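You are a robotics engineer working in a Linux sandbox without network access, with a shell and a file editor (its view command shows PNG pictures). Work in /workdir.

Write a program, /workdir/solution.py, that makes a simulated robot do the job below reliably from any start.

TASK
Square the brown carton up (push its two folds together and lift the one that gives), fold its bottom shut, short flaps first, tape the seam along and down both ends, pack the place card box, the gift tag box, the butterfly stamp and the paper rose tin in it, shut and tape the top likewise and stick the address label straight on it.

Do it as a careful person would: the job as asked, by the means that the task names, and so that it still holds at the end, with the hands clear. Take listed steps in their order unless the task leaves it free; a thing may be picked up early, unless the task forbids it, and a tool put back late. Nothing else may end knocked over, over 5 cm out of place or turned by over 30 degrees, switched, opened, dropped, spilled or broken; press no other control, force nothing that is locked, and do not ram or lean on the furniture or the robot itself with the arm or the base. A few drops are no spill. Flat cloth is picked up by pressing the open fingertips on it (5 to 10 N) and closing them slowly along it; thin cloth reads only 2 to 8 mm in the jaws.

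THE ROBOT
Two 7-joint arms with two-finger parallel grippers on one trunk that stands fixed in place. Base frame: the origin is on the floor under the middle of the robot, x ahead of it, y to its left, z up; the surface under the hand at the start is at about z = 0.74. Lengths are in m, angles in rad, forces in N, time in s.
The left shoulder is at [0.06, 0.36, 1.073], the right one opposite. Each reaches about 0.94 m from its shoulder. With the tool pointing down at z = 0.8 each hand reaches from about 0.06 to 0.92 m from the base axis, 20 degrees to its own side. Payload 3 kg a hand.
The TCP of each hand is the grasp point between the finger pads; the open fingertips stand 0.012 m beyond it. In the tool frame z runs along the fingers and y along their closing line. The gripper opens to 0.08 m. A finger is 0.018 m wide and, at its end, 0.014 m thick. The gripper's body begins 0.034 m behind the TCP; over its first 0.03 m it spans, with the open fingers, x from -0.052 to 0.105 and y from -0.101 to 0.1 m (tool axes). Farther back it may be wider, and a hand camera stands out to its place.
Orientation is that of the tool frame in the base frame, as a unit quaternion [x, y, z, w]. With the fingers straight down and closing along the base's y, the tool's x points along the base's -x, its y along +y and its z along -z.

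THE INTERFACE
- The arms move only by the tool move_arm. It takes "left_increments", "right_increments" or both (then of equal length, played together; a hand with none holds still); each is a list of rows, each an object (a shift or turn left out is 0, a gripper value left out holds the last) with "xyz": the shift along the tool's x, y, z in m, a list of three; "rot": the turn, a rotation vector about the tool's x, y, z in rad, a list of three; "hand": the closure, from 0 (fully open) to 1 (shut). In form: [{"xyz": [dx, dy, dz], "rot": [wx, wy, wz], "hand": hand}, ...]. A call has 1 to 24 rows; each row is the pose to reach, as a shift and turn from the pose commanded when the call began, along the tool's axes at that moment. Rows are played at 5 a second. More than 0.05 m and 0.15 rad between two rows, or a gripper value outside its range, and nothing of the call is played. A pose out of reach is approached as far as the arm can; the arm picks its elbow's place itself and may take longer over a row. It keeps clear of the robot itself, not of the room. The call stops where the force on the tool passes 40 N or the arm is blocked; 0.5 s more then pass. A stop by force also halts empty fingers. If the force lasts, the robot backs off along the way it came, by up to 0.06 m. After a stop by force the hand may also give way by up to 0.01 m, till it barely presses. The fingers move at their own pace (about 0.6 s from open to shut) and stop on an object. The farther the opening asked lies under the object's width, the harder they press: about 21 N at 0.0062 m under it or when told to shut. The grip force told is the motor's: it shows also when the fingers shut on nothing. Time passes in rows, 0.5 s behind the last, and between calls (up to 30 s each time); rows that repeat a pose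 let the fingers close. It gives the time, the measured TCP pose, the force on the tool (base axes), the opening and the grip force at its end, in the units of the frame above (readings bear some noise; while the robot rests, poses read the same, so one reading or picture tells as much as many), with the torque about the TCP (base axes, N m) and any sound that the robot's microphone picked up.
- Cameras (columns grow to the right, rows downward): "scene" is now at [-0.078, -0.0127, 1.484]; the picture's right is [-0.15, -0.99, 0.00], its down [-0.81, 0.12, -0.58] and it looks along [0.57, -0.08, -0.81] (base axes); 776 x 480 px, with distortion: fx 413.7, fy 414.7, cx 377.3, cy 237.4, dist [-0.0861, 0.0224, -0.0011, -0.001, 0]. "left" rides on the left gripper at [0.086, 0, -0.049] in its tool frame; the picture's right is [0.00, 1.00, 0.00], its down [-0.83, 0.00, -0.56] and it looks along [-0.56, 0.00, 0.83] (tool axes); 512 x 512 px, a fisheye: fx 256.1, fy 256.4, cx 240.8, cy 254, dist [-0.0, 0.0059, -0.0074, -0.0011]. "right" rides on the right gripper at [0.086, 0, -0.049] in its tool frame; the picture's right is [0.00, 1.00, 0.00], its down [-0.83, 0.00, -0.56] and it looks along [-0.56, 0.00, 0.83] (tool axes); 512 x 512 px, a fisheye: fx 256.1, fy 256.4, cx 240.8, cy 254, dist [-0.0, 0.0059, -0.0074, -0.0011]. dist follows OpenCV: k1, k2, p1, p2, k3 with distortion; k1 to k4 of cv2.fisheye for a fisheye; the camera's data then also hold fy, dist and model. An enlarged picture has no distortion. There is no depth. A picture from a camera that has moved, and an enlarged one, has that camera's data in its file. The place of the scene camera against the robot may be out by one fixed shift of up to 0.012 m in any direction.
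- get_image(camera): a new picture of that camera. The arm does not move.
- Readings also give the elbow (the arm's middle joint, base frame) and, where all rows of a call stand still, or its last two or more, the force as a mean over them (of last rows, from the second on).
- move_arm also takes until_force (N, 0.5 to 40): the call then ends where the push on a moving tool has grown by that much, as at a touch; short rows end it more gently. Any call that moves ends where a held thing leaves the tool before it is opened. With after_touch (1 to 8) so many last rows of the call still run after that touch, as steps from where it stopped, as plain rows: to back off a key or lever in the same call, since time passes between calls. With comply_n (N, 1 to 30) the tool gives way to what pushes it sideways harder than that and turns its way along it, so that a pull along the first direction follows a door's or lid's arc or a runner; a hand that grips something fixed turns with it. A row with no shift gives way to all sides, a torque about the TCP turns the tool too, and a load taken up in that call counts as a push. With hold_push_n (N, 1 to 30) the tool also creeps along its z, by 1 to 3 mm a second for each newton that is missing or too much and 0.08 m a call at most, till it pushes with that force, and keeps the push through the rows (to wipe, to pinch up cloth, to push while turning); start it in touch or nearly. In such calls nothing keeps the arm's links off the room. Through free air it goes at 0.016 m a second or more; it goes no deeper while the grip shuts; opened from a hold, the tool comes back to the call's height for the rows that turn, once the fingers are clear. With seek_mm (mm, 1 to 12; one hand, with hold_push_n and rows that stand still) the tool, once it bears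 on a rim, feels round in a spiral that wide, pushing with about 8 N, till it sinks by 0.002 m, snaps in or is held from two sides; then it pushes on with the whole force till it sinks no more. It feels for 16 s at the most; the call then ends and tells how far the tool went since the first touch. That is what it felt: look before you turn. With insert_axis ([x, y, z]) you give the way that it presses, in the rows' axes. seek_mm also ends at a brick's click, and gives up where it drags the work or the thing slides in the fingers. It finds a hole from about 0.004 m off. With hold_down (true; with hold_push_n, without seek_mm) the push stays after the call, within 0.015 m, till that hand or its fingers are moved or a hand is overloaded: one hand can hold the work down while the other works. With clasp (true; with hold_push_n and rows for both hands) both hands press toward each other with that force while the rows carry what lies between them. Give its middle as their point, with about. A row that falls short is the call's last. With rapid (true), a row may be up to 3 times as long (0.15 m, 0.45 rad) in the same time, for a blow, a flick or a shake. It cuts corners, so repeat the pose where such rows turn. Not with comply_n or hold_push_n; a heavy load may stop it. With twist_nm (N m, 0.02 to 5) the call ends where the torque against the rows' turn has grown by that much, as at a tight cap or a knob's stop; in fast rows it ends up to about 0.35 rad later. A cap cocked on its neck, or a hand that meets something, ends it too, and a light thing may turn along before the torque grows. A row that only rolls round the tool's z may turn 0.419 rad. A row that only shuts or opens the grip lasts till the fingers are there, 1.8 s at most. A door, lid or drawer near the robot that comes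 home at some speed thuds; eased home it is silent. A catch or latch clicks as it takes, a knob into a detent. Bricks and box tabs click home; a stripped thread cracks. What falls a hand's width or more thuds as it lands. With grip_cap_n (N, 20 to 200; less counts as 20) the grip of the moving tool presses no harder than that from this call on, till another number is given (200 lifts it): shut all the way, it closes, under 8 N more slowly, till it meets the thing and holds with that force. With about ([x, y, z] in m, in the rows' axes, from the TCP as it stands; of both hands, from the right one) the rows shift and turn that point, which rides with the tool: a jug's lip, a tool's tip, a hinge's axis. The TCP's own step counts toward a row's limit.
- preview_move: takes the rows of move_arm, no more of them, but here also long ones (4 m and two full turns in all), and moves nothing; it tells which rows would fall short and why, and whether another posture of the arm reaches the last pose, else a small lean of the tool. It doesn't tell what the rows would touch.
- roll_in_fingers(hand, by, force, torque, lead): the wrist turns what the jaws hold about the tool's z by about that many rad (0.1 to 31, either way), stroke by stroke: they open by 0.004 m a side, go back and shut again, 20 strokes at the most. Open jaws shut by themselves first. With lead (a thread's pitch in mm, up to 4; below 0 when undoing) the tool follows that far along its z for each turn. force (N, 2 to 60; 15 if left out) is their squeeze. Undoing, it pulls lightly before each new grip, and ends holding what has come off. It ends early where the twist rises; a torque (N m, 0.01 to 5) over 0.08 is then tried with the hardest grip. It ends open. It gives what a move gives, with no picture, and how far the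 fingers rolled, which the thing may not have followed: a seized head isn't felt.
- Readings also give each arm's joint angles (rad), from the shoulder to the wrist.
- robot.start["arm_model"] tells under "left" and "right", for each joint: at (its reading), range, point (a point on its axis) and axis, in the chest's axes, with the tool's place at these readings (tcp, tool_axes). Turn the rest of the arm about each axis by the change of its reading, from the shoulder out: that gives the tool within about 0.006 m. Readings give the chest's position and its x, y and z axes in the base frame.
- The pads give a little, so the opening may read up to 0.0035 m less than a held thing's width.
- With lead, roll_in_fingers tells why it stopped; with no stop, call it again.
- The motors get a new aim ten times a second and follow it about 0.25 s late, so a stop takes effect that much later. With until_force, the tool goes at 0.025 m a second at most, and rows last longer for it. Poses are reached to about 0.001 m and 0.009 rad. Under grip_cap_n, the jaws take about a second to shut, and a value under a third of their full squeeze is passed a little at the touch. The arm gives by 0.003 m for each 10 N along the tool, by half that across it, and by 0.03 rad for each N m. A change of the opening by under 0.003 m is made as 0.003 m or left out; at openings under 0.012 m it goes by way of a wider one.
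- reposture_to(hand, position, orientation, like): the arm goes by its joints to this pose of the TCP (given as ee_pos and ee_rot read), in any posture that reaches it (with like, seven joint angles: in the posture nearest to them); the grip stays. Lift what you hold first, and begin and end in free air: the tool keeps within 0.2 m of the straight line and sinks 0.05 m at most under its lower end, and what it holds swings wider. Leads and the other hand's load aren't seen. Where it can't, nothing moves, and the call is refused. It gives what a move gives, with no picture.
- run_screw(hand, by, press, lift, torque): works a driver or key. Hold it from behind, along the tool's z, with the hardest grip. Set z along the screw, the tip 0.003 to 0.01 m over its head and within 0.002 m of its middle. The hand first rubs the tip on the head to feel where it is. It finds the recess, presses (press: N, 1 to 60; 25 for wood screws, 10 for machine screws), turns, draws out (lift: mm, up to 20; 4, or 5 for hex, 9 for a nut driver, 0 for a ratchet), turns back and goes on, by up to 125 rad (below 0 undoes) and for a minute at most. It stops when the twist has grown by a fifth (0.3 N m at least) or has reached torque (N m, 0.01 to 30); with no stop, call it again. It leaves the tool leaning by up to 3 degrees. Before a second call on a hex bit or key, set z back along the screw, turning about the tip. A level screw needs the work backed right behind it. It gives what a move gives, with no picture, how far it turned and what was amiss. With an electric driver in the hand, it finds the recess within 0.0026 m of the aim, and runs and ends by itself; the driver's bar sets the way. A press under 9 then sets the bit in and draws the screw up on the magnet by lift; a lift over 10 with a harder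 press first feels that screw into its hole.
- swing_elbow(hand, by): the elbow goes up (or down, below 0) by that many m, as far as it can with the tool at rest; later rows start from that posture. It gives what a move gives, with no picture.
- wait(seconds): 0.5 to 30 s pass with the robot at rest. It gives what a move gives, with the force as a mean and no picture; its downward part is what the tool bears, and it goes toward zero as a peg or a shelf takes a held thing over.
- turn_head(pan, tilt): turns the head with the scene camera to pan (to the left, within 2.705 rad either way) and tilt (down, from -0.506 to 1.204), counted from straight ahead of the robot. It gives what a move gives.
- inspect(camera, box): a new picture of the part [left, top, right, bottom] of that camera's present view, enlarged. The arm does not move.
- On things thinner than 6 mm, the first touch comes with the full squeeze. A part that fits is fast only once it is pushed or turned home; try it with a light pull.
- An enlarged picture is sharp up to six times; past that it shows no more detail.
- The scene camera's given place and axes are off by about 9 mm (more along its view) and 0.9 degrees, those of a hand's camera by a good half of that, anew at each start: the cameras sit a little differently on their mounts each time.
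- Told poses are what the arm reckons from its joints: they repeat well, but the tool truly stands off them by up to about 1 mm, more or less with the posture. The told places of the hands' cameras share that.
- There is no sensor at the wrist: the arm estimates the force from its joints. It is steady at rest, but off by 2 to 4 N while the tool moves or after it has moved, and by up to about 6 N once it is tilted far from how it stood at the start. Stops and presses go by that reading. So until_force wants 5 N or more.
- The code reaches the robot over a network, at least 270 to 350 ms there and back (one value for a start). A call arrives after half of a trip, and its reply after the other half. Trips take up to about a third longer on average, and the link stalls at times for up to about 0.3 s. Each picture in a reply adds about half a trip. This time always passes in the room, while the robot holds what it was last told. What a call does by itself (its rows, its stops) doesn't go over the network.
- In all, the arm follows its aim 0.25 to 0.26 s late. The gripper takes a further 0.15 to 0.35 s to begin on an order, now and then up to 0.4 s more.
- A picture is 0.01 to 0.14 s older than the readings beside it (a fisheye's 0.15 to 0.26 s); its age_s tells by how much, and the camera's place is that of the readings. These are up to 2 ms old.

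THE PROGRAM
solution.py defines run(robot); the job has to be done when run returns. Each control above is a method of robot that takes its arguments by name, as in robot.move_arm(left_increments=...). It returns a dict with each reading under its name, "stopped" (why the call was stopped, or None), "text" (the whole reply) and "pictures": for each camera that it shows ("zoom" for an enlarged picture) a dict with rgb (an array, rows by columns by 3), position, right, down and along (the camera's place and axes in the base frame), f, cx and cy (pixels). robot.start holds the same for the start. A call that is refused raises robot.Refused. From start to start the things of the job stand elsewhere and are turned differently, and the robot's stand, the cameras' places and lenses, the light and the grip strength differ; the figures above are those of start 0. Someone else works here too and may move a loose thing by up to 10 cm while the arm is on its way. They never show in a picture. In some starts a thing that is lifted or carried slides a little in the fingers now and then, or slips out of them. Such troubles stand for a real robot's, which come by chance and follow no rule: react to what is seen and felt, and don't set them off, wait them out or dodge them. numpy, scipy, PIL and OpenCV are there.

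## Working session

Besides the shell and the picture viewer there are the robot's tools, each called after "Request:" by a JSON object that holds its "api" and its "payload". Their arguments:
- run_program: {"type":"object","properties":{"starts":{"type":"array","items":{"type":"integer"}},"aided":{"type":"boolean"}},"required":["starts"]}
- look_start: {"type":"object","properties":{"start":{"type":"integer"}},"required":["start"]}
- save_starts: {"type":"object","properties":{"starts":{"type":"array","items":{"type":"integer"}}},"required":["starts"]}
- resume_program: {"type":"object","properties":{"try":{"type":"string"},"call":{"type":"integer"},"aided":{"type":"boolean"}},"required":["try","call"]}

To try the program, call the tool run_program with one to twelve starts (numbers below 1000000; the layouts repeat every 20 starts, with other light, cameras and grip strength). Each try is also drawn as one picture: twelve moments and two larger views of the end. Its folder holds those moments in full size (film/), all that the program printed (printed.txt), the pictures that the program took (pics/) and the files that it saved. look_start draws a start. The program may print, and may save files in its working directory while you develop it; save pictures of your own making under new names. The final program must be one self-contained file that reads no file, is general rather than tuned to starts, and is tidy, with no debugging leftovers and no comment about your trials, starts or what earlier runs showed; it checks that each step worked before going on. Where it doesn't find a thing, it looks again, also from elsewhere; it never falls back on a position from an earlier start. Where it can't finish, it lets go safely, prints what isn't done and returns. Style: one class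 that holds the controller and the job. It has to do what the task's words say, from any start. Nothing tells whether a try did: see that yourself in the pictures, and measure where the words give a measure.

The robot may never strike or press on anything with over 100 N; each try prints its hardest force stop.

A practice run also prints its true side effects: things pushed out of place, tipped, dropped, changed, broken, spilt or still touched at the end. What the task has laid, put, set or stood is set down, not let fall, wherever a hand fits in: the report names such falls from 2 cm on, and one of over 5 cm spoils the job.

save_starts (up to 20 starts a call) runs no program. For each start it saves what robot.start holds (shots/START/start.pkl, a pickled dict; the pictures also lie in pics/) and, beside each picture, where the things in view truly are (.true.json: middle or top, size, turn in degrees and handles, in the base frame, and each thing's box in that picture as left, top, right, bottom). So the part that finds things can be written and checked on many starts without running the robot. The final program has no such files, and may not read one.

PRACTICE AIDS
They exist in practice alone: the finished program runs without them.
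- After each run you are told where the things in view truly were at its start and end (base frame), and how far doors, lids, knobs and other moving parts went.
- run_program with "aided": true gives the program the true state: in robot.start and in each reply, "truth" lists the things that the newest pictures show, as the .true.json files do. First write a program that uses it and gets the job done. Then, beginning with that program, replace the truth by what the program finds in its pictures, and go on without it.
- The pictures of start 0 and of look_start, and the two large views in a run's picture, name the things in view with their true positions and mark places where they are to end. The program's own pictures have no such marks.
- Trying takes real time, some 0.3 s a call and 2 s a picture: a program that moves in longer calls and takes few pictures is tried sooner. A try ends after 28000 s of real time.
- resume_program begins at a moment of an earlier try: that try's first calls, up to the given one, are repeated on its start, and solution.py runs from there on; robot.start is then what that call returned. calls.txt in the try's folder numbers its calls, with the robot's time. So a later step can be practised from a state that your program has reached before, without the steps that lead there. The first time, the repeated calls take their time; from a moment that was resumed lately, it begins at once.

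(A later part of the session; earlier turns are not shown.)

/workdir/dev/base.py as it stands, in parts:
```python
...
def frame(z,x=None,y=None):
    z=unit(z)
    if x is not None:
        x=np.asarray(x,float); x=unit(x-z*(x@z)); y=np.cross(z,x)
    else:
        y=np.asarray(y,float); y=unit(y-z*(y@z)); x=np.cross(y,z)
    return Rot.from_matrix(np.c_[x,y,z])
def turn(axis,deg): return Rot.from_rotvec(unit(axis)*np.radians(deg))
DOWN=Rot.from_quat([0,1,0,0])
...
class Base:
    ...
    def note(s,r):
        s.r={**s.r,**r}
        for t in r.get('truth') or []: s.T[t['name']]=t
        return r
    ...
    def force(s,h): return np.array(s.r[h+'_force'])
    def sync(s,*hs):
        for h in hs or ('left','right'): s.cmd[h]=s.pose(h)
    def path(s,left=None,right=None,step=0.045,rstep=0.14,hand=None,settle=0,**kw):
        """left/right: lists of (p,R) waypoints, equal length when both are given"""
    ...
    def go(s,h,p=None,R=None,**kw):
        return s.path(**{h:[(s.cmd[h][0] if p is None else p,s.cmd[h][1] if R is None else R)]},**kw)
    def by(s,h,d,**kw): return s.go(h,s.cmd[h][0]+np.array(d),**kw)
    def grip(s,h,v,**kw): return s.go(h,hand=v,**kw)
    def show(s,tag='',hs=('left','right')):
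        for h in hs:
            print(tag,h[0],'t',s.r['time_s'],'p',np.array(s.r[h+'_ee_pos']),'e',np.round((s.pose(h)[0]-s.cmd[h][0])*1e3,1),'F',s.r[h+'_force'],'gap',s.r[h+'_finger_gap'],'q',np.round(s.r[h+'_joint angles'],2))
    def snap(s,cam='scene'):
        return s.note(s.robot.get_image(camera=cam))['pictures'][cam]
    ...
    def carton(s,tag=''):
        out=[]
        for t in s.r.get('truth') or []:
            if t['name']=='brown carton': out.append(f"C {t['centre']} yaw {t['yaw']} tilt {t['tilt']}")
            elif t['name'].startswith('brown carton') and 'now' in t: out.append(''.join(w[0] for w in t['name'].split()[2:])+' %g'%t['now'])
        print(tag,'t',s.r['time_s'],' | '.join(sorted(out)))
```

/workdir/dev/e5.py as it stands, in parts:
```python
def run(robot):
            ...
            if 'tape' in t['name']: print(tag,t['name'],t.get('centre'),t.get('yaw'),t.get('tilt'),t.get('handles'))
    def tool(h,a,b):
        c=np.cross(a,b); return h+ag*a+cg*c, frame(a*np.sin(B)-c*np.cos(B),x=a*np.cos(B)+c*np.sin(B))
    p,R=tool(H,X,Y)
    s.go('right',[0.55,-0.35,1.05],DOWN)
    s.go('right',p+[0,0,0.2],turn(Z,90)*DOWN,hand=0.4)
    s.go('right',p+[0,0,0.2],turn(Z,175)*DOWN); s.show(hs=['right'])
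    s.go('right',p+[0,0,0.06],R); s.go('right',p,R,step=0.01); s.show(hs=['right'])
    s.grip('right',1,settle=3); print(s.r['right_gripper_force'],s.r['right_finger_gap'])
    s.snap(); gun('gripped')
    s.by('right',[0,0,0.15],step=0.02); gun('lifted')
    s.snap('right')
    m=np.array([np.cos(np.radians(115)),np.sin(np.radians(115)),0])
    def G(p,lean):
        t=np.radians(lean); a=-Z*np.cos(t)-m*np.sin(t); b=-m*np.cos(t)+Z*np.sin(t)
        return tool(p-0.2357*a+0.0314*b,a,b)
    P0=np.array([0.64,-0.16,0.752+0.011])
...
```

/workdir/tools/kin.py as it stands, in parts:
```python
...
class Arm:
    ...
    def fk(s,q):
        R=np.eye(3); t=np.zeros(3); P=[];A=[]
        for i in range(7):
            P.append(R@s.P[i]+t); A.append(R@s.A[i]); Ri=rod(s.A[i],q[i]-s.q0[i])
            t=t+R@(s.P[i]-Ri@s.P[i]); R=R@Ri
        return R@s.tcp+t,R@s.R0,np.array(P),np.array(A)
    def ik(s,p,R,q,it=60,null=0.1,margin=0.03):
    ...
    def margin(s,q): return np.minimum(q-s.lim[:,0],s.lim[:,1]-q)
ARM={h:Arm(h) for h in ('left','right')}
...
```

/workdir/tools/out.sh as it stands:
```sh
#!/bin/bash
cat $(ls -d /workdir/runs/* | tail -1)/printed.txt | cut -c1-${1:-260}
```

```bash
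cd /workdir; tools/out.sh | sed 's/yaw.*tilt 90//'
```

```text
start L [ 1.  -1.9 -0.3] R [ 0.4  1.  -0.2] t 102.9 C [0.431, 0.054, 0.866]  | bbf 0.1 | btf 0.3 | bw 90.5 | fbf 0.1 | ftf 0.9 | lbf 72.3 | lw 89.5 | rbf 72 | rw 89.5
5 L [3.2 0.1 0.6] R [-0.2  1.3 -0.2] t 104.3 C [0.431, 0.054, 0.867]  | bbf 4.2 | btf 0.3 | bw 91.5 | fbf 3.8 | ftf 0.9 | lbf 72.3 | lw 88.6 | rbf 72 | rw 88.6
10 L [ 6.3 -0.1  0.5] R [-2.1  1.4 -0.3] t 105.5 C [0.431, 0.053, 0.866]  | bbf 8.2 | btf 0.4 | bw 90.2 | fbf 8.2 | ftf 0.9 | lbf 72.3 | lw 89.8 | rbf 72.1 | rw 89.8
14 L [14.5 -1.5  1.5] R [-10.8   1.    0.2] t 106.7 C [0.432, 0.052, 0.866]  | bbf 8.9 | btf 0.7 | bw 90.1 | fbf 8.9 | ftf 0.6 | lbf 72.3 | lw 89.9 | rbf 72.1 | rw 89.9
18 L [21.3 -1.2  3.2] R [-19.2   0.8   1.9] t 107.7 C [0.432, 0.052, 0.866]  | bbf 9.1 | btf 0.7 | bw 90.1 | fbf 9.2 | ftf 0.7 | lbf 72.4 | lw 89.9 | rbf 72.3 | rw 89.9
back L [-0.5  0.8 -0.9] R [ 1.6  0.2 -1.1] t 109.0 C [0.431, 0.053, 0.866]  | bbf 1.1 | btf 0.6 | bw 90.1 | fbf 1.1 | ftf 0.8 | lbf 72.3 | lw 89.9 | rbf 72 | rw 89.9
90 L [ 1.9 -0.3  3.4] R [-1.5  0.9  3.5] t 118.7 C [0.432, 0.053, 0.866]  | bbf 1.1 | bw 90.2 | fbf 1.1 | lbf 87.6 | ltf -0 | lw 89.8 | rbf 88.5 | rtf -0 | rw 89.8
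110 L [ 0.4 -0.8  5.1] R [-1.3  1.7  4.3] t 119.9 C [0.432, 0.053, 0.866]  | bbf 1.1 | bw 90.2 | fbf 1.1 | lbf 107.2 | ltf -0 | lw 89.8 | rbf 106.5 | rtf -0 | rw 89.8
125 L [ 1.8 -1.5  3.3] R [-2.2  2.9  4.9] t 121.2 C [0.432, 0.053, 0.866]  | bbf 1.1 | bw 90.3 | fbf 1.1 | lbf 121 | ltf -0 | lw 89.7 | rbf 119.5 | rtf -0 | rw 89.7
140 L [ 2.4 -4.   3.4] R [-0.7  4.5  4.4] t 122.4 C [0.432, 0.053, 0.866]  | bbf 1.1 | bw 90.4 | fbf 1.1 | lbf 134.4 | ltf -0 | lw 89.6 | rbf 132.9 | rtf -0 | rw 89.6
145 L [ 1.  -3.4  2.5] R [0.5 6.  3.6] t 123.4 C [0.432, 0.053, 0.866]  | bbf 1.1 | bw 90.7 | fbf 1.1 | lbf 141.2 | ltf -0 | lw 89.3 | rbf 137.6 | rtf -0 | rw 89.3
150 L [-0.7 -3.   2.7] R [-0.5  5.3  3.2] t 124.4 C [0.432, 0.053, 0.866]  | bbf 1.1 | bw 90.8 | fbf 1.1 | lbf 146.5 | ltf -0 | lw 89.2 | rbf 143 | rtf -0 | rw 89.2
155 L [ 0.2 -4.3 -0.3] R [-0.9  4.1  1.9] t 125.4 C [0.432, 0.053, 0.866]  | bbf 1.1 | bw 90.9 | fbf 1.1 | lbf 151.3 | ltf -0 | lw 89.1 | rbf 145.9 | rtf -0 | rw 89.1
160 L [ 1.  -5.6 -2. ] R [-0.4  5.2  3.1] t 126.4 C [0.431, 0.052, 0.866]  | bbf 1.1 | bw 90.9 | fbf 1.1 | lbf 156.8 | ltf -0 | lw 89.1 | rbf 150.9 | rtf -0 | rw 89.1
165 L [ 2.2 -5.1 -1.4] R [-0.1  6.4  1.5] t 127.5 C [0.432, 0.052, 0.867]  | bbf 1.1 | bw 90.6 | fbf 1.1 | lbf 162.3 | ltf -0 | lw 89.3 | rbf 156.2 | rtf -0 | rw 89.4
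170 L [-0.7 -6.1 -2.2] R [-0.3  5.7  1.6] t 128.5 C [0.432, 0.052, 0.867]  | bbf 1 | bw 90.7 | fbf 1.1 | lbf 166.4 | ltf -0 | lw 89.3 | rbf 159.8 | rtf -0 | rw 89.3
 l t 128.5 p [0.5085 0.1918 0.8936] e [ 0.5 -0.7 -0. ] F [-0.7, -6.1, -2.2] gap 0.0801 q [-0.65  0.22  1.    2.43 -0.44  0.67  0.7 ]
 r t 128.5 p [ 0.5082 -0.0851  0.8942] e [0.2 1.4 0.6] F [-0.3, 5.7, 1.6] gap 0.0801 q [ 1.76  0.62 -1.2   2.23  0.69  0.85  0.1 ]
140 L [1.5 0.  2.6] R [-0.8  4.3  2.2] t 130.6 C [0.432, 0.052, 0.866]  | bbf 1 | bw 90.8 | fbf 1.1 | lbf 137.9 | ltf -0 | lw 89.2 | rbf 133.8 | rtf -0 | rw 89.2
120 L [ 2.1  1.3 -0.4] R [-0.8  1.8  2.7] t 131.9 C [0.432, 0.053, 0.866]  | bbf 1 | bw 91.1 | fbf 1.1 | lbf 118.4 | ltf -0 | lw 88.9 | rbf 115.6 | rtf -0 | rw 88.9
100 L [ 2.3  1.2 -2.6] R [-0.4  0.8  1.9] t 133.3 C [0.432, 0.053, 0.866]  | bbf 1 | bw 91.1 | fbf 1.1 | lbf 98.6 | ltf -0 | lw 88.9 | rbf 98.1 | rtf -0 | rw 88.9
85 L [ 1.8 -0.3 -2.3] R [0.2 1.1 1. ] t 134.6 C [0.432, 0.053, 0.866]  | bbf 1 | bw 91.1 | fbf 1.1 | lbf 95.5 | ltf -0 | lw 88.9 | rbf 92.3 | rtf -0 | rw 88.9
70 L [ 2.8 -1.6 -2. ] R [-0.3  1.5  1.4] t 135.8 C [0.432, 0.053, 0.866]  | bbf 1 | bw 91.1 | fbf 1.1 | lbf 95.5 | ltf -0 | lw 88.9 | rbf 92.3 | rtf -0 | rw 88.9
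off L [ 1.3 -0.9 -1.3] R [-0.7  1.9  0.1] t 137.4 C [0.432, 0.053, 0.866]  | bbf 1 | bw 91.1 | fbf 1.1 | lbf 95.5 | ltf -0 | lw 88.9 | rbf 92.3 | rtf -0 | rw 88.9
```

```bash
cd /workdir; tail -2 runs/030_start7/calls.txt | cut -c1-150
cat > dev/e15.py <<'EOF'
E=np.array([0.0088,0,0.0123]); F=np.array([0,0,0.0123]); EB=np.array([-0.0088,0,0.0123])
def main(robot):
    s=Base(robot)
    def rep(tag): print(tag,'L',s.force('left'),'R',s.force('right'),end=''); s.carton()
    u=Y; v=X; C=np.array([0.508,0.052,0.913])
    def Hl(side,dv,dz,t):
        R=turn(u,side*t)*DOWN
        return (C+side*v*(0.076+dv)+Z*(dz+0.004)-R.apply(F),R)
    def bl(dv,dz,t): return dict(left=[Hl(1,dv,dz,t)],right=[Hl(-1,dv,dz,t)])
    s.path(left=[(np.array([0.6,0.25,1.1]),DOWN)],right=[(np.array([0.45,-0.2,1.1]),DOWN)],hand=0.6)
    s.path(**bl(0.04,0.13,30)); s.snap()
    s.path(**bl(0.016,0.055,30)); rep('start')
    for a in (10,20,30,45,60,75,85,92,97):
        A=np.radians(a); r=0.055-0.018*a/90; d=0.003+0.0088*abs(np.cos(A+np.radians(30)))
        s.path(**bl(-r*np.sin(A)+d*np.cos(A),r*np.cos(A)+d*np.sin(A),30),step=0.005); rep(a)
        if abs(s.force('left')[0])>20: break
    s.snap(); s.show()
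    s.path(**bl(-0.025,0.05,30),step=0.01); rep('up')
    s.path(**bl(0.04,0.15,30)); s.snap(); rep('off')
    s.path(left=[(np.array([0.55,0.2,1.1]),DOWN)],right=[(np.array([0.45,-0.25,1.1]),DOWN)],hand=0.6)
    s.snap(); rep('off')
EOF
cat dev/base.py dev/e15.py > solution.py
```

```text
89 137.4 s move_arm
90 137.7 s get_image
```

Request:
{"api": "resume_program", "payload": {"try": "030_start7", "call": 90, "aided": true}}

```text
start 7: the program ran to its end; ended at 166 s after 19 calls; force stops 0; side effects: none; picture: runs/031_start7/film.png
truly, at the start (base frame, m): brown carton middle [0.51, 0.07, 0.742], turned -90.0 degrees; place card box middle [0.523, 0.368, 0.762], turned 101.0 degrees; brown carton inside top [0.465, 0.07, 0.818], turned -90.0 degrees; gift tag box middle [0.502, 0.46, 0.76], turned 101.0 degrees; butterfly stamp middle [0.653, 0.393, 0.759], turned 106.0 degrees; paper rose tin middle [0.635, 0.486, 0.762], turned 101.0 degrees; address label middle [0.544, -0.435, 0.815], turned -90.0 degrees; carton leaflet middle [0.83, -0.02, 0.873], turned -90.0 degrees; brown carton back top flap middle [0.599, -0.08, 0.751], turned to 0.0 degrees (shut 90.0, open 0.0); brown carton back wall middle [0.51, -0.08, 0.751], turned to 178.0 degrees (shut 90.0, open 0.0); red parcel tape gun middle [0.53, -0.29, 0.769], turned 0.0 degrees; order board middle [0.575, 0.426, 0.743], turned 101.0 degrees; brown carton front top flap middle [0.599, 0.07, 0.742], turned to 0.0 degrees (shut 90.0, open 0.0); brown carton back bottom flap middle [0.421, -0.08, 0.751], turned to 0.0 degrees (shut 90.0, open 0.0); brown carton left top flap middle [0.595, 0.105, 0.748], turned to 0.0 degrees (shut 90.0, open 0.0); brown carton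 left bottom flap middle [0.425, 0.105, 0.748], turned to 0.0 degrees (shut 90.0, open 0.0)
truly, at the end (base frame, m): brown carton middle [0.431, 0.053, 0.866], turned -90.0 degrees; place card box middle [0.523, 0.368, 0.762], turned 101.0 degrees; brown carton inside top [0.507, 0.053, 0.911], turned -90.0 degrees; gift tag box middle [0.502, 0.46, 0.76], turned 101.0 degrees; butterfly stamp middle [0.653, 0.393, 0.759], turned 106.0 degrees; paper rose tin middle [0.635, 0.486, 0.762], turned 101.0 degrees; address label middle [0.544, -0.435, 0.815], turned -90.0 degrees; brown carton left bottom flap middle [0.506, 0.126, 0.91], turned to 95.4 degrees (shut 90.0, open 0.0); brown carton back bottom flap middle [0.558, 0.05, 0.944], turned to 44.4 degrees (shut 90.0, open 0.0); brown carton front bottom flap middle [0.457, 0.053, 0.944], turned to 44.2 degrees (shut 90.0, open 0.0); brown carton left wall middle [0.507, 0.164, 0.866], turned to 88.6 degrees (shut 90.0, open 0.0); brown carton back wall middle [0.584, 0.05, 0.866], turned to 91.4 degrees (shut 90.0, open 0.0); brown carton right bottom flap middle [0.509, -0.022, 0.912], turned to 92.1 degrees (shut 90.0, open 0.0); brown carton right wall middle [0.508, -0.06, 0.866], turned to 88.6 degrees (shut 90.0, open 0.0); brown carton left top flap middle [0.507, 0.164, 0.782], turned to -0.0 degrees (shut 90.0, open 0.0); red parcel tape gun middle [0.53, -0.292, 0.769], turned 0.0 degrees
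truly, parts that move: brown carton back top flap turns from 90 (shut) to 0 (open) degrees: 0 at the start, 0 to 0 on the way, 0 at the end; brown carton back wall turns from 90 (shut) to 0 (open) degrees: 178 at the start, 90.1 to 178 on the way, 91.4 at the end; brown carton front top flap turns from 90 (shut) to 0 (open) degrees: 0 at the start, 0 to 0.9 on the way, 0.8 at the end; brown carton back bottom flap turns from 90 (shut) to 0 (open) degrees: 0 at the start, 0 to 85.9 on the way, 44.4 at the end; brown carton left top flap turns from 90 (shut) to 0 (open) degrees: 0 at the start, 0 to 0 on the way, -0 at the end; brown carton left bottom flap turns from 90 (shut) to 0 (open) degrees: 0 at the start, 0 to 166.4 on the way, 95.4 at the end; brown carton right bottom flap turns from 90 (shut) to 0 (open) degrees: 72 at the start, 72 to 159.9 on the way, 92.1 at the end; brown carton right wall turns from 90 (shut) to 0 (open) degrees: 89.5 at the start, 88.6 to 89.9 on the way, 88.6 at the end
 fbf 1.1 | ftf 0.6 | lbf 95.5 | lw 88.9 | rbf 92.3 | rtf -0 | rw 88.9
10 L [ 4.8 -2.6  0.3] R [-1.9  0.7 -1.1] t 147.4 C [0.431, 0.053, 0.866] yaw -90.0 tilt 90 | bbf 8.2 | bw 91.2 | fbf 8.3 | ftf 0.7 | lbf 95.5 | ltf -0 | lw 88.8 | rbf 92.2 | rw 88.8
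20 L [ 8.6 -1.5  1. ] R [-4.9  0.8  1.2] t 148.8 C [0.431, 0.053, 0.866] yaw -90.0 tilt 90 | bbf 17.1 | bw 91.2 | fbf 17.1 | ftf 0.7 | lbf 95.5 | ltf -0 | lw 88.8 | rbf 92.2 | rw 88.8
30 L [ 9.4 -2.3  2. ] R [-3.9 -0.4  1.9] t 150.0 C [0.431, 0.053, 0.866] yaw -90.0 tilt 90 | bbf 26.2 | bw 91.3 | fbf 26.9 | ftf 0.6 | lbf 95.5 | ltf -0 | lw 88.7 | rbf 92.2 | rw 88.7
45 L [ 5.1 -1.1  7.7] R [-1.3  0.7  5.7] t 151.4 C [0.431, 0.053, 0.866] yaw -90.0 tilt 90 | bbf 40.9 | bw 91.4 | fbf 41.3 | ftf 0.6 | lbf 95.5 | ltf -0 | lw 88.6 | rbf 92.2 | rw 88.6
60 L [ 2.4 -0.5  8.9] R [1.5 1.8 5.5] t 152.8 C [0.43, 0.053, 0.866] yaw -90.0 tilt 90 | bbf 55.6 | bw 91.4 | fbf 55.9 | ftf 0.7 | lbf 95.5 | ltf -0 | lw 88.6 | rbf 92.2 | rw 88.6
75 L [-0.2  0.5 12.9] R [ 2.  -0.2  9.5] t 154.1 C [0.43, 0.053, 0.866] yaw -90.0 tilt 90 | bbf 64.7 | bw 91.4 | fbf 64.8 | ftf 0.7 | lbf 95.5 | ltf -0 | lw 88.6 | rbf 92.2 | rw 88.6
85 L [-1.6 -0.1 12.5] R [4.4 0.  9.5] t 155.3 C [0.43, 0.053, 0.866] yaw -90.0 tilt 90 | bbf 73.9 | bw 91.4 | fbf 75.2 | ftf 0.9 | lbf 95.4 | ltf -0 | lw 88.6 | rbf 92.2 | rw 88.6
92 L [-2.8 -1.1 11.3] R [5.8 0.8 9.5] t 156.3 C [0.43, 0.053, 0.866] yaw -90.0 tilt 90 | bbf 81.6 | bw 91.4 | fbf 81.2 | ftf 0.7 | lbf 95.4 | lw 88.6 | rbf 92.2 | rtf -0 | rw 88.6
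97 L [-3.1 -1.3 10.7] R [7.  0.1 8.5] t 157.4 C [0.431, 0.053, 0.866] yaw -90.0 tilt 90 | bbf 85.9 | bw 91.4 | fbf 85.9 | ftf 0.6 | lbf 95.4 | ltf -0 | lw 88.6 | rbf 92.2 | rw 88.6
 l t 157.4 p [0.5515 0.0505 0.9358] e [-2.3 -1.5  4.3] F [-3.1, -1.3, 10.7] gap 0.0325 q [-0.33  0.84  1.04  1.64 -0.37  1.48  0.82]
 r t 157.4 p [0.4634 0.0528 0.9364] e [1.2 0.8 4.9] F [7.0, 0.1, 8.5] gap 0.0322 q [ 0.92  0.19 -0.1   2.28 -0.92  0.46  1.62]
up L [ 2.7 -1.  -0.8] R [1.2 0.4 0.1] t 160.4 C [0.431, 0.053, 0.866] yaw -90.0 tilt 90 | bbf 44.4 | bw 91.4 | fbf 44.2 | ftf 0.8 | lbf 95.4 | ltf -0 | lw 88.6 | rbf 92.1 | rw 88.6
off L [ 0.6 -1.7 -0.3] R [ 0.4  0.3 -1.1] t 162.1 C [0.431, 0.053, 0.866] yaw -90.0 tilt 90 | bbf 44.4 | bw 91.4 | fbf 44.2 | ftf 0.8 | lbf 95.4 | lw 88.6 | rbf 92.1 | rw 88.6
off L [ 4.4 -1.4 -2. ] R [-0.1  0.9  0.4] t 164.9 C [0.431, 0.053, 0.866] yaw -90.0 tilt 90 | bbf 44.4 | bw 91.4 | fbf 44.2 | lbf 95.4 | ltf -0 | lw 88.6 | rbf 92.1 | rw 88.6
```

```bash
cd /workdir; tools/out.sh | sed 's/yaw.*tilt 90//'
```

```text
start L [ 0.4 -2.7  0.7] R [ 1.3  0.6 -1.3] t 145.8 C [0.432, 0.053, 0.866]  | bbf 1 | bw 91.1 | fbf 1.1 | ftf 0.6 | lbf 95.5 | lw 88.9 | rbf 92.3 | rtf -0 | rw 88.9
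10 L [ 4.8 -2.6  0.3] R [-1.9  0.7 -1.1] t 147.4 C [0.431, 0.053, 0.866]  | bbf 8.2 | bw 91.2 | fbf 8.3 | ftf 0.7 | lbf 95.5 | ltf -0 | lw 88.8 | rbf 92.2 | rw 88.8
20 L [ 8.6 -1.5  1. ] R [-4.9  0.8  1.2] t 148.8 C [0.431, 0.053, 0.866]  | bbf 17.1 | bw 91.2 | fbf 17.1 | ftf 0.7 | lbf 95.5 | ltf -0 | lw 88.8 | rbf 92.2 | rw 88.8
30 L [ 9.4 -2.3  2. ] R [-3.9 -0.4  1.9] t 150.0 C [0.431, 0.053, 0.866]  | bbf 26.2 | bw 91.3 | fbf 26.9 | ftf 0.6 | lbf 95.5 | ltf -0 | lw 88.7 | rbf 92.2 | rw 88.7
45 L [ 5.1 -1.1  7.7] R [-1.3  0.7  5.7] t 151.4 C [0.431, 0.053, 0.866]  | bbf 40.9 | bw 91.4 | fbf 41.3 | ftf 0.6 | lbf 95.5 | ltf -0 | lw 88.6 | rbf 92.2 | rw 88.6
60 L [ 2.4 -0.5  8.9] R [1.5 1.8 5.5] t 152.8 C [0.43, 0.053, 0.866]  | bbf 55.6 | bw 91.4 | fbf 55.9 | ftf 0.7 | lbf 95.5 | ltf -0 | lw 88.6 | rbf 92.2 | rw 88.6
75 L [-0.2  0.5 12.9] R [ 2.  -0.2  9.5] t 154.1 C [0.43, 0.053, 0.866]  | bbf 64.7 | bw 91.4 | fbf 64.8 | ftf 0.7 | lbf 95.5 | ltf -0 | lw 88.6 | rbf 92.2 | rw 88.6
85 L [-1.6 -0.1 12.5] R [4.4 0.  9.5] t 155.3 C [0.43, 0.053, 0.866]  | bbf 73.9 | bw 91.4 | fbf 75.2 | ftf 0.9 | lbf 95.4 | ltf -0 | lw 88.6 | rbf 92.2 | rw 88.6
92 L [-2.8 -1.1 11.3] R [5.8 0.8 9.5] t 156.3 C [0.43, 0.053, 0.866]  | bbf 81.6 | bw 91.4 | fbf 81.2 | ftf 0.7 | lbf 95.4 | lw 88.6 | rbf 92.2 | rtf -0 | rw 88.6
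97 L [-3.1 -1.3 10.7] R [7.  0.1 8.5] t 157.4 C [0.431, 0.053, 0.866]  | bbf 85.9 | bw 91.4 | fbf 85.9 | ftf 0.6 | lbf 95.4 | ltf -0 | lw 88.6 | rbf 92.2 | rw 88.6
 l t 157.4 p [0.5515 0.0505 0.9358] e [-2.3 -1.5  4.3] F [-3.1, -1.3, 10.7] gap 0.0325 q [-0.33  0.84  1.04  1.64 -0.37  1.48  0.82]
 r t 157.4 p [0.4634 0.0528 0.9364] e [1.2 0.8 4.9] F [7.0, 0.1, 8.5] gap 0.0322 q [ 0.92  0.19 -0.1   2.28 -0.92  0.46  1.62]
up L [ 2.7 -1.  -0.8] R [1.2 0.4 0.1] t 160.4 C [0.431, 0.053, 0.866]  | bbf 44.4 | bw 91.4 | fbf 44.2 | ftf 0.8 | lbf 95.4 | ltf -0 | lw 88.6 | rbf 92.1 | rw 88.6
off L [ 0.6 -1.7 -0.3] R [ 0.4  0.3 -1.1] t 162.1 C [0.431, 0.053, 0.866]  | bbf 44.4 | bw 91.4 | fbf 44.2 | ftf 0.8 | lbf 95.4 | lw 88.6 | rbf 92.1 | rw 88.6
off L [ 4.4 -1.4 -2. ] R [-0.1  0.9  0.4] t 164.9 C [0.431, 0.053, 0.866]  | bbf 44.4 | bw 91.4 | fbf 44.2 | lbf 95.4 | ltf -0 | lw 88.6 | rbf 92.1 | rw 88.6
```

```bash
cd /workdir
tail -1 runs/031_start7/calls.txt; cat > /tmp/ik1.py <<'EOF'
import sys; sys.path.insert(0,'/workdir/tools'); sys.path.insert(0,'/workdir/dev')
from kin import *; from base import *
A=ARM['right']
def tool(h,a,b,B,cam):
    c=np.cross(a,b); z=a*np.sin(B)-c*np.cos(B); x=cam*(a*np.cos(B)+c*np.sin(B))
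    return h+0.046*a+0.012*c, frame(z,x=x)
def poses(C,az,top,B,cam):
    m=np.array([np.cos(np.radians(az)),np.sin(np.radians(az)),0]); out=[]
    for d,z,lean in ((-0.124,-0.06,-5),(-0.124,0.0,0),(-0.1,0.011,5),(0,0.011,25),(0.11,0.011,48),(0.124,-0.06,48),(0.124,-0.06,15)):
        t=np.radians(lean); a=-Z*np.cos(t)-m*np.sin(t); b=-m*np.cos(t)+Z*np.sin(t)
        out.append(tool(np.array([C[0],C[1],top+z])+m*d-0.2357*a+0.0314*b,a,b,np.radians(B),cam))
    return out
rng=np.random.default_rng(0)
def score(P):
    best=(-1,None)
    for k in range(6):
        q=rng.uniform(A.lim[:,0]*0.7,A.lim[:,1]*0.7); q[3]=2; q,e=A.ik(*P[3],q,it=60,null=0.2)
        if e>0.002: continue
        ms=[]; 
        for seq in (P[3::-1],P[3:]):
            qq=q
            for p,R in seq:
                q2,e=A.ik(p,R,qq,it=25,null=0.2); el=A.fk(q2)[2][3]
                ms.append(-0.5 if e>0.002 or np.abs(q2-qq).max()>1.2 or el[2]<0.95 else A.margin(q2).min()); qq=q2
        if min(ms)>best[0]: best=(min(ms),q)
    return best
for B,cam in ((25,1),(15,-1)):
  for C in ((0.5,0.05),(0.6,0.05),(0.55,-0.08)):
    for top in (0.92,0.845):
        print(B,cam,C,top,' '.join('%d:%5.2f'%(az,score(poses(C,az,top,B,cam))[0]) for az in (75,90,105,120,135,150,180)),flush=True)
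EOF
time python3 /tmp/ik1.py
```

```text
109 165.2 s get_image
25 1 (0.5, 0.05) 0.92 75:-0.50 90: 0.14 105: 0.23 120: 0.25 135: 0.20 150: 0.33 180: 0.07
25 1 (0.5, 0.05) 0.845 75:-0.50 90:-0.50 105:-0.50 120:-0.50 135:-1.00 150:-0.50 180:-0.50
25 1 (0.6, 0.05) 0.92 75:-0.50 90: 0.08 105: 0.32 120:-0.50 135:-0.50 150: 0.27 180: 0.26
25 1 (0.6, 0.05) 0.845 75:-0.50 90:-0.50 105:-0.50 120:-0.50 135: 0.13 150:-0.50 180:-0.50
25 1 (0.55, -0.08) 0.92 75: 0.12 90: 0.21 105:-0.50 120: 0.10 135: 0.38 150: 0.23 180:-0.50
25 1 (0.55, -0.08) 0.845 75:-0.50 90:-0.50 105:-0.50 120: 0.22 135:-0.50 150: 0.03 180:-0.50
15 -1 (0.5, 0.05) 0.92 75: 0.33 90: 0.38 105: 0.18 120: 0.08 135: 0.10 150:-0.50 180: 0.15
15 -1 (0.5, 0.05) 0.845 75: 0.12 90: 0.34 105: 0.05 120:-1.00 135:-0.50 150:-0.50 180: 0.20
15 -1 (0.6, 0.05) 0.92 75:-0.50 90:-0.50 105:-0.50 120: 0.14 135: 0.13 150:-0.50 180: 0.34
15 -1 (0.6, 0.05) 0.845 75:-0.50 90: 0.41 105:-0.50 120: 0.04 135:-0.50 150:-0.50 180: 0.34
15 -1 (0.55, -0.08) 0.92 75: 0.04 90: 0.22 105: 0.07 120: 0.20 135: 0.04 150:-0.50 180:-0.50
15 -1 (0.55, -0.08) 0.845 75: 0.21 90: 0.08 105:-0.50 120:-0.50 135:-0.50 150:-0.50 180:-0.50
real	0m17.612s
user	0m17.404s
sys	0m0.108s
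```

```bash
cd /workdir; python3 tools/kin.py
```

```text
[ 0.5067 -0.1582  1.0281] vs 0.5069 -0.1578 1.0281
[0.3632 0.1797 0.7594] vs 0.3645 0.1797 0.7593
left
[-0.0281  0.36    1.9799]
[[ 1.     -0.0003 -0.0001]
 [ 0.0003  1.      0.    ]
 [ 0.0001 -0.      1.    ]]
[[ 0.06    0.36    1.073 ]
 [ 0.06    0.36    1.073 ]
 [ 0.06    0.36    1.389 ]
 [ 0.1425  0.36    1.389 ]
 [ 0.06    0.36    1.7728]
 [ 0.06    0.36    1.7728]
 [-0.0281  0.36    1.8799]]
[[ 0.      0.     -1.    ]
 [-0.      1.      0.    ]
 [ 0.      0.     -1.    ]
 [-0.0002  1.     -0.    ]
 [ 0.0001 -0.0001 -1.    ]
 [-0.0003  1.     -0.0001]
 [ 0.0001 -0.     -1.    ]]
right
[-0.0278 -0.3599  1.98  ]
[[ 1.      0.0001  0.0002]
 [-0.0001  1.      0.0001]
 [-0.0002 -0.0001  1.    ]]
[[ 0.06   -0.36    1.073 ]
 [ 0.06   -0.36    1.073 ]
 [ 0.06   -0.36    1.389 ]
 [ 0.1425 -0.36    1.389 ]
 [ 0.0601 -0.36    1.773 ]
 [ 0.0601 -0.36    1.773 ]
 [-0.0278 -0.3599  1.88  ]]
[[ 0.      0.      1.    ]
 [ 0.      1.      0.    ]
 [ 0.     -0.      1.    ]
 [ 0.0001  1.     -0.    ]
 [ 0.0002  0.0001  1.    ]
 [ 0.0001  1.     -0.0001]
 [ 0.0002  0.0001  1.    ]]
```

```bash
cd /workdir; cat > tools/aik.py <<'EOF'
import numpy as np
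from scipy.spatial.transform import Rotation as Rot
LIM=np.array([[-2.86,2.86],[-1.73,1.73],[-2.86,2.86],[0.10,3.04],[-2.86,2.86],[-0.58,3.12],[-3.65,2.08]])
Q7=np.arange(-3.65,2.08,0.03)
def postures(side,p,R,q7=Q7):
    """side=+1 left, -1 right. returns q (n,7), elbow, wrist"""
    S=np.array([0.06,0.36*side,1.073]); Rm=R.as_matrix(); sg=-side
    c,s=np.cos(sg*q7)[:,None],np.sin(sg*q7)[:,None]
    x6=Rm[:,0]*c-Rm[:,1]*s; y6=Rm[:,0]*s+Rm[:,1]*c; z6=Rm[:,2]
    D=p-0.207*z6+0.088*x6-S; d2=(D*D).sum(1)
    a,b=np.hypot(0.0825,0.316),np.hypot(0.0825,0.384); off=np.arctan2(0.0825,0.316)+np.arctan2(0.0825,0.384)
    with np.errstate(invalid='ignore'):
        q4=off+np.arccos((d2-a*a-b*b)/(2*a*b))
        fx=0.0825*np.cos(q4)-0.316*np.sin(q4)-0.0825; fz=0.0825*np.sin(q4)+0.316*np.cos(q4)+0.384
        A,B=-(D*x6).sum(1),D@z6; mid=np.arctan2(A,B); dl=np.arccos(fz/np.hypot(A,B))
    out=[]
    for q6 in (mid+dl,mid-dl):
        q6=(q6+1.87)%(2*np.pi)-1.87
        z5=z6*np.cos(q6)[:,None]-x6*np.sin(q6)[:,None]; x4=(D-fz[:,None]*z5)/fx[:,None]; y4=np.cross(z5,x4)
        q5=np.arctan2(-(y6*x4).sum(1),(y6*y4).sum(1))
        z3=z5*np.cos(q4)[:,None]-x4*np.sin(q4)[:,None]; x3=np.cross(y4,z3)
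        for f in (1,-1):
            q2=f*np.arccos(np.clip(z3[:,2],-1,1)); q1=np.arctan2(f*z3[:,1],f*z3[:,0]); q3=np.arctan2(f*y4[:,2],-f*x3[:,2])
            out.append(np.c_[sg*q1,q2,sg*q3,q4,sg*q5,q6,q7,S+0.316*z3+0.0825*x3,S+D])
    o=np.vstack(out); o=o[np.isfinite(o).all(1)]
    m=margin(o[:,:7]); o=o[m>0]
    return o[:,:7],o[:,7:10],o[:,10:]
def margin(q): return np.minimum(q-LIM[:,0],LIM[:,1]-q).min(-1)
def plan(side,P,jump=0.5,zmin=0.95,q0=None):
    """max-min margin path"""
    prev=None; hist=[]
    for p,R in P:
        q,e,w=postures(side,p,R); k=(e[:,2]>zmin)&(side*e[:,1]>0.12); q=q[k]; e=e[k]
        if len(q)==0: return -1,None
        m=margin(q)
        if prev is None:
            val=m if q0 is None else np.where(np.abs(q-q0).max(1)<jump,m,-0.5); arg=None
        else:
            D=np.abs(q[:,None]-prev[0][None]); V=np.where(D.max(2)<jump,np.minimum(prev[1][None],m[:,None])-1e-3*(D**2).sum(2),-0.5); arg=V.argmax(1); val=V.max(1)
        prev=(q,val); hist.append((q,arg,e))
    i=prev[1].argmax(); best=prev[1][i]; Q=[]
    for q,arg,e in hist[::-1]:
        Q.append(np.r_[q[i],e[i]]); i=arg[i] if arg is not None else None
    return best,np.array(Q[::-1])
def dense(P,step=0.03,rstep=0.12):
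    out=[P[0]]
    for (p0,R0),(p,R) in zip(P,P[1:]):
        rv=(R0.inv()*R).as_rotvec(); n=max(1,int(np.ceil(max(np.linalg.norm(p-p0)/step,np.linalg.norm(rv)/rstep))))
        out+=[(p0+(p-p0)*k/n,R0*Rot.from_rotvec(rv*k/n)) for k in range(1,n+1)]
    return out
if __name__=='__main__':
    from kin import ARM
    np.set_printoptions(precision=3,suppress=True)
    for h,sd in (('left',1),('right',-1)):
        q=np.array([-0.33,0.84,1.04,1.64,-0.37,1.48,0.82]); p,R,P,A=ARM[h].fk(q); print(postures(sd,p,Rot.from_matrix(R),q[6:]),P[3])
    print(ARM['left'].lim,ARM['right'].lim)
EOF
python3 tools/aik.py; cat > /tmp/ik2.py <<'EOF'
import sys; sys.path.insert(0,'/workdir/tools'); sys.path.insert(0,'/workdir/dev')
from aik import *; from base import *
def tool(h,a,b,B,cam):
    c=np.cross(a,b); z=a*np.sin(B)-c*np.cos(B); x=cam*(a*np.cos(B)+c*np.sin(B))
    return h+0.046*a+0.012*c, frame(z,x=x)
def poses(C,az,top,B,cam):
    m=np.array([np.cos(np.radians(az)),np.sin(np.radians(az)),0]); out=[]
    for d,z,lean in ((-0.124,-0.06,-5),(-0.124,0.0,0),(-0.1,0.011,5),(0,0.011,25),(0.11,0.011,48),(0.124,-0.06,48),(0.124,-0.06,15)):
        t=np.radians(lean); a=-Z*np.cos(t)-m*np.sin(t); b=-m*np.cos(t)+Z*np.sin(t)
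        out.append(tool(np.array([C[0],C[1],top+z])+m*d-0.2357*a+0.0314*b,a,b,np.radians(B),cam))
    return dense(out,0.04,0.15)
if __name__=='__main__':
 for B,cam in ((25,1),(15,-1)):
  for C in ((0.5,0.05),(0.6,0.05),(0.55,-0.08),(0.55,0.15)):
    for top in (0.92,0.845):
        print(B,cam,C,top,' '.join('%d:%5.2f'%(az,plan(-1,poses(C,az,top,B,cam))[0]) for az in (60,75,90,105,120,135,150,165,180,195)),flush=True)
EOF
time python3 /tmp/ik2.py
```

```text
(array([[-0.33 ,  0.84 ,  1.04 ,  1.64 , -0.37 ,  1.48 ,  0.82 ],
       [ 2.812, -0.84 , -2.102,  1.64 , -0.37 ,  1.48 ,  0.82 ]]), array([[0.332, 0.378, 1.253],
       [0.332, 0.378, 1.253]]), array([[0.604, 0.117, 1.143],
       [0.604, 0.117, 1.143]])) [0.332 0.378 1.253]
(array([[-0.33 ,  0.84 ,  1.04 ,  1.64 , -0.37 ,  1.48 ,  0.82 ],
       [ 2.812, -0.84 , -2.102,  1.64 , -0.37 ,  1.48 ,  0.82 ]]), array([[ 0.332, -0.378,  1.253],
       [ 0.332, -0.378,  1.253]]), array([[ 0.604, -0.117,  1.143],
       [ 0.604, -0.117,  1.143]])) [ 0.332 -0.378  1.253]
[[-2.862  2.862]
 [-1.728  1.728]
 [-2.862  2.862]
 [ 0.105  3.037]
 [-2.862  2.862]
 [-0.576  3.124]
 [-3.648  2.077]] [[-2.862  2.862]
 [-1.728  1.728]
 [-2.862  2.862]
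 [ 0.105  3.037]
 [-2.862  2.862]
 [-0.576  3.124]
 [-3.648  2.077]]
25 1 (0.5, 0.05) 0.92 60:-1.00 75:-1.00 90:-1.00 105: 0.40 120: 0.41 135: 0.51 150: 0.38 165: 0.15 180: 0.07 195: 0.25
25 1 (0.5, 0.05) 0.845 60:-1.00 75:-1.00 90:-1.00 105: 0.20 120: 0.19 135: 0.35 150: 0.16 165:-1.00 180:-1.00 195: 0.13
25 1 (0.6, 0.05) 0.92 60:-1.00 75:-1.00 90:-1.00 105: 0.41 120: 0.48 135: 0.49 150: 0.28 165: 0.02 180: 0.31 195:-1.00
25 1 (0.6, 0.05) 0.845 60:-1.00 75:-1.00 90:-1.00 105: 0.21 120: 0.28 135: 0.30 150: 0.09 165:-1.00 180: 0.18 195:-1.00
25 1 (0.55, -0.08) 0.92 60:-1.00 75: 0.16 90: 0.29 105: 0.41 120: 0.53 135: 0.41 150: 0.20 165: 0.00 180: 0.14 195:-0.50
25 1 (0.55, -0.08) 0.845 60:-1.00 75: 0.12 90: 0.19 105: 0.17 120: 0.32 135: 0.18 150:-1.00 165:-1.00 180: 0.11 195:-0.50
25 1 (0.55, 0.15) 0.92 60:-1.00 75:-1.00 90:-1.00 105:-1.00 120: 0.42 135: 0.56 150: 0.43 165: 0.15 180: 0.09 195: 0.35
25 1 (0.55, 0.15) 0.845 60:-1.00 75:-1.00 90:-1.00 105:-1.00 120: 0.22 135: 0.39 150: 0.23 165:-1.00 180:-1.00 195: 0.33
15 -1 (0.5, 0.05) 0.92 60:-1.00 75:-1.00 90: 0.32 105: 0.21 120: 0.11 135: 0.26 150: 0.07 165:-1.00 180: 0.19 195: 0.21
15 -1 (0.5, 0.05) 0.845 60:-1.00 75:-1.00 90: 0.42 105: 0.06 120:-1.00 135: 0.06 150:-1.00 165:-1.00 180: 0.22 195: 0.27
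15 -1 (0.6, 0.05) 0.92 60:-1.00 75:-1.00 90: 0.50 105: 0.14 120: 0.17 135: 0.18 150:-1.00 165:-1.00 180: 0.43 195: 0.33
15 -1 (0.6, 0.05) 0.845 60:-1.00 75:-1.00 90: 0.26 105:-1.00 120:-0.50 135: 0.03 150:-1.00 165:-1.00 180: 0.46 195: 0.26
15 -1 (0.55, -0.08) 0.92 60: 0.20 75: 0.39 90: 0.23 105: 0.11 120: 0.24 135: 0.10 150:-1.00 165: 0.08 180: 0.18 195: 0.04
15 -1 (0.55, -0.08) 0.845 60: 0.22 75: 0.36 90: 0.08 105:-1.00 120: 0.05 135:-1.00 150:-1.00 165: 0.12 180: 0.22 195: 0.09
15 -1 (0.55, 0.15) 0.92 60:-1.00 75:-1.00 90:-1.00 105:-1.00 120: 0.10 135: 0.25 150: 0.10 165:-1.00 180: 0.18 195: 0.56
15 -1 (0.55, 0.15) 0.845 60:-1.00 75:-1.00 90:-1.00 105:-1.00 120:-1.00 135: 0.07 150:-1.00 165:-1.00 180: 0.18 195: 0.48
real	0m10.090s
user	0m9.763s
sys	0m0.442s
```

```bash
cd /workdir; cat > dev/gun.py <<'EOF'
E=np.array([0.0088,0,0.0123]); F=np.array([0,0,0.0123]); EB=np.array([-0.0088,0,0.0123])
AG=0.046; CG=0.008; BETA=np.radians(20)
def tool(h,a,b):
    c=np.cross(a,b); return h+AG*a+CG*c, frame(a*np.sin(BETA)-c*np.cos(BETA),x=-(a*np.cos(BETA)+c*np.sin(BETA)))
def gunpose(p,m,lean):
    t=np.radians(lean); a=-Z*np.cos(t)-m*np.sin(t); b=-m*np.cos(t)+Z*np.sin(t)
    return tool(p-0.2357*a+0.0314*b,a,b)
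def extra(s):
    t=s.r['text']; return (t.split('time_s')[0].strip()+' '+t.split('head pan')[1][24:]).strip()[:200] if 'head pan' in t else t[:200]
EOF
cat > dev/e16.py <<'EOF'
def main(robot):
    s=Base(robot)
    def rep(tag): print(tag,'L',s.force('left'),'R',s.force('right'),s.r['right_finger_gap'],extra(s),end=''); s.carton()
    def gun(tag):
        for t in s.r['truth']:
            if 'tape' in t['name']: print(tag,t['name'],t.get('centre'),t.get('yaw'),t.get('tilt'),t.get('handles'))
    C=np.array([0.5075,0.052,0.92]); m=Y
    p,R=tool(np.array([0.436,-0.309,0.769]),X,Y)
    RL=turn(X,-15)*frame(-Z,x=Y)
    s.path(right=[(p+Z*0.15,R)],left=[(C+m*0.07+Z*0.12,RL)],hand={'right':0.4,'left':0.3})
    s.go('right',p+Z*0.03); s.go('right',p,step=0.01); s.show()
    s.grip('right',1,settle=3); s.snap(); gun('gripped'); rep('g')
    s.by('right',[0,0,0.2],step=0.03); s.snap('right'); gun('lifted'); s.show()
    s.go('left',C+m*0.07+Z*0.065)
    s.go('left',C+m*0.07+Z*0.02,step=0.01); rep('hold')
    for dz in (0.003,0,-0.002,-0.004):
        s.go('left',C+m*0.07+Z*(0.0142+dz)); rep(dz)
    P=gunpose(C-m*0.2-Z*0.03,m,0)
    import sys; sys.path.insert(0,'/workdir/tools')
    s.note(robot.reposture_to(hand='right',position=list(map(float,P[0])),orientation=list(map(float,P[1].as_quat())),like=QQ)); s.sync('right'); s.show()
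    s.snap(); gun('up'); s.snap('right')
EOF
cat > /tmp/ik3.py <<'EOF'
import sys; sys.path.insert(0,'/workdir/tools'); sys.path.insert(0,'/workdir/dev')
from aik import *; from base import *
exec(open('/workdir/dev/gun.py').read())
C=np.array([0.5075,0.052,0.92]); m=Y
P=dense([gunpose(C+m*d+Z*z,m,l) for d,z,l in ((-0.2,-0.03,0),(-0.124,-0.06,-5),(-0.124,0.0,0),(-0.1,0.011,5),(0,0.011,25),(0.11,0.011,48),(0.124,-0.06,48),(0.124,-0.06,15))],0.04,0.15)
b,Q=plan(-1,P); print(b); print(np.round(Q,2))
EOF
python3 /tmp/ik3.py
```

```text
0.30543237018648345
[[-2.05  0.54  2.51  2.73 -2.18  0.75 -0.95  0.06 -0.48  1.38]
 [-1.86  0.48  2.4   2.71 -2.19  0.83 -0.86  0.09 -0.47  1.38]
 [-1.64  0.43  2.26  2.67 -2.19  0.9  -0.77  0.12 -0.45  1.38]
 [-1.52  0.58  2.2   2.66 -2.11  1.01 -0.98  0.13 -0.49  1.36]
 [-1.41  0.71  2.17  2.63 -2.06  1.14 -1.16  0.16 -0.52  1.34]
 [-1.22  0.8   2.08  2.6  -2.06  1.29 -1.25  0.2  -0.52  1.32]
 [-1.09  0.82  2.04  2.55 -2.06  1.39 -1.31  0.22 -0.51  1.31]
 [-0.9   0.84  1.95  2.48 -2.06  1.51 -1.37  0.25 -0.48  1.31]
 [-0.72  0.84  1.86  2.39 -2.06  1.6  -1.43  0.28 -0.45  1.3 ]
 [-0.55  0.84  1.77  2.3  -2.06  1.67 -1.49  0.29 -0.41  1.3 ]
 [-0.38  0.92  1.7   2.2  -2.11  1.79 -1.58  0.32 -0.37  1.27]
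 [-0.23  0.97  1.64  2.1  -2.16  1.87 -1.67  0.33 -0.34  1.26]
 [-0.07  1.01  1.57  1.97 -2.21  1.92 -1.76  0.33 -0.3   1.24]
 [ 0.07  1.04  1.49  1.84 -2.24  1.95 -1.85  0.33 -0.26  1.23]
 [ 0.21  1.12  1.45  1.69 -2.33  2.   -1.97  0.32 -0.22  1.2 ]
 [ 0.35  1.18  1.41  1.52 -2.4   2.01 -2.09  0.31 -0.18  1.18]
 [ 0.51  1.24  1.36  1.32 -2.46  1.99 -2.21  0.29 -0.14  1.16]
 [ 0.53  1.29  1.33  1.29 -2.49  1.98 -2.18  0.29 -0.13  1.14]
 [ 0.57  1.34  1.3   1.24 -2.51  1.96 -2.15  0.28 -0.12  1.12]
 [ 0.43  1.32  1.37  1.44 -2.5   1.98 -2.    0.31 -0.16  1.14]
 [ 0.29  1.34  1.47  1.61 -2.53  2.   -1.88  0.33 -0.19  1.14]
 [ 0.17  1.35  1.53  1.75 -2.55  2.   -1.76  0.35 -0.23  1.14]
 [ 0.05  1.37  1.59  1.88 -2.55  1.98 -1.64  0.36 -0.26  1.14]]
```

```bash
cd /workdir; sed -i 's/like=QQ/like=[-2.05,0.54,2.51,2.73,-2.18,0.75,-0.95]/' dev/e16.py; cat dev/base.py dev/gun.py dev/e16.py > solution.py
```

```text
(no output)
```

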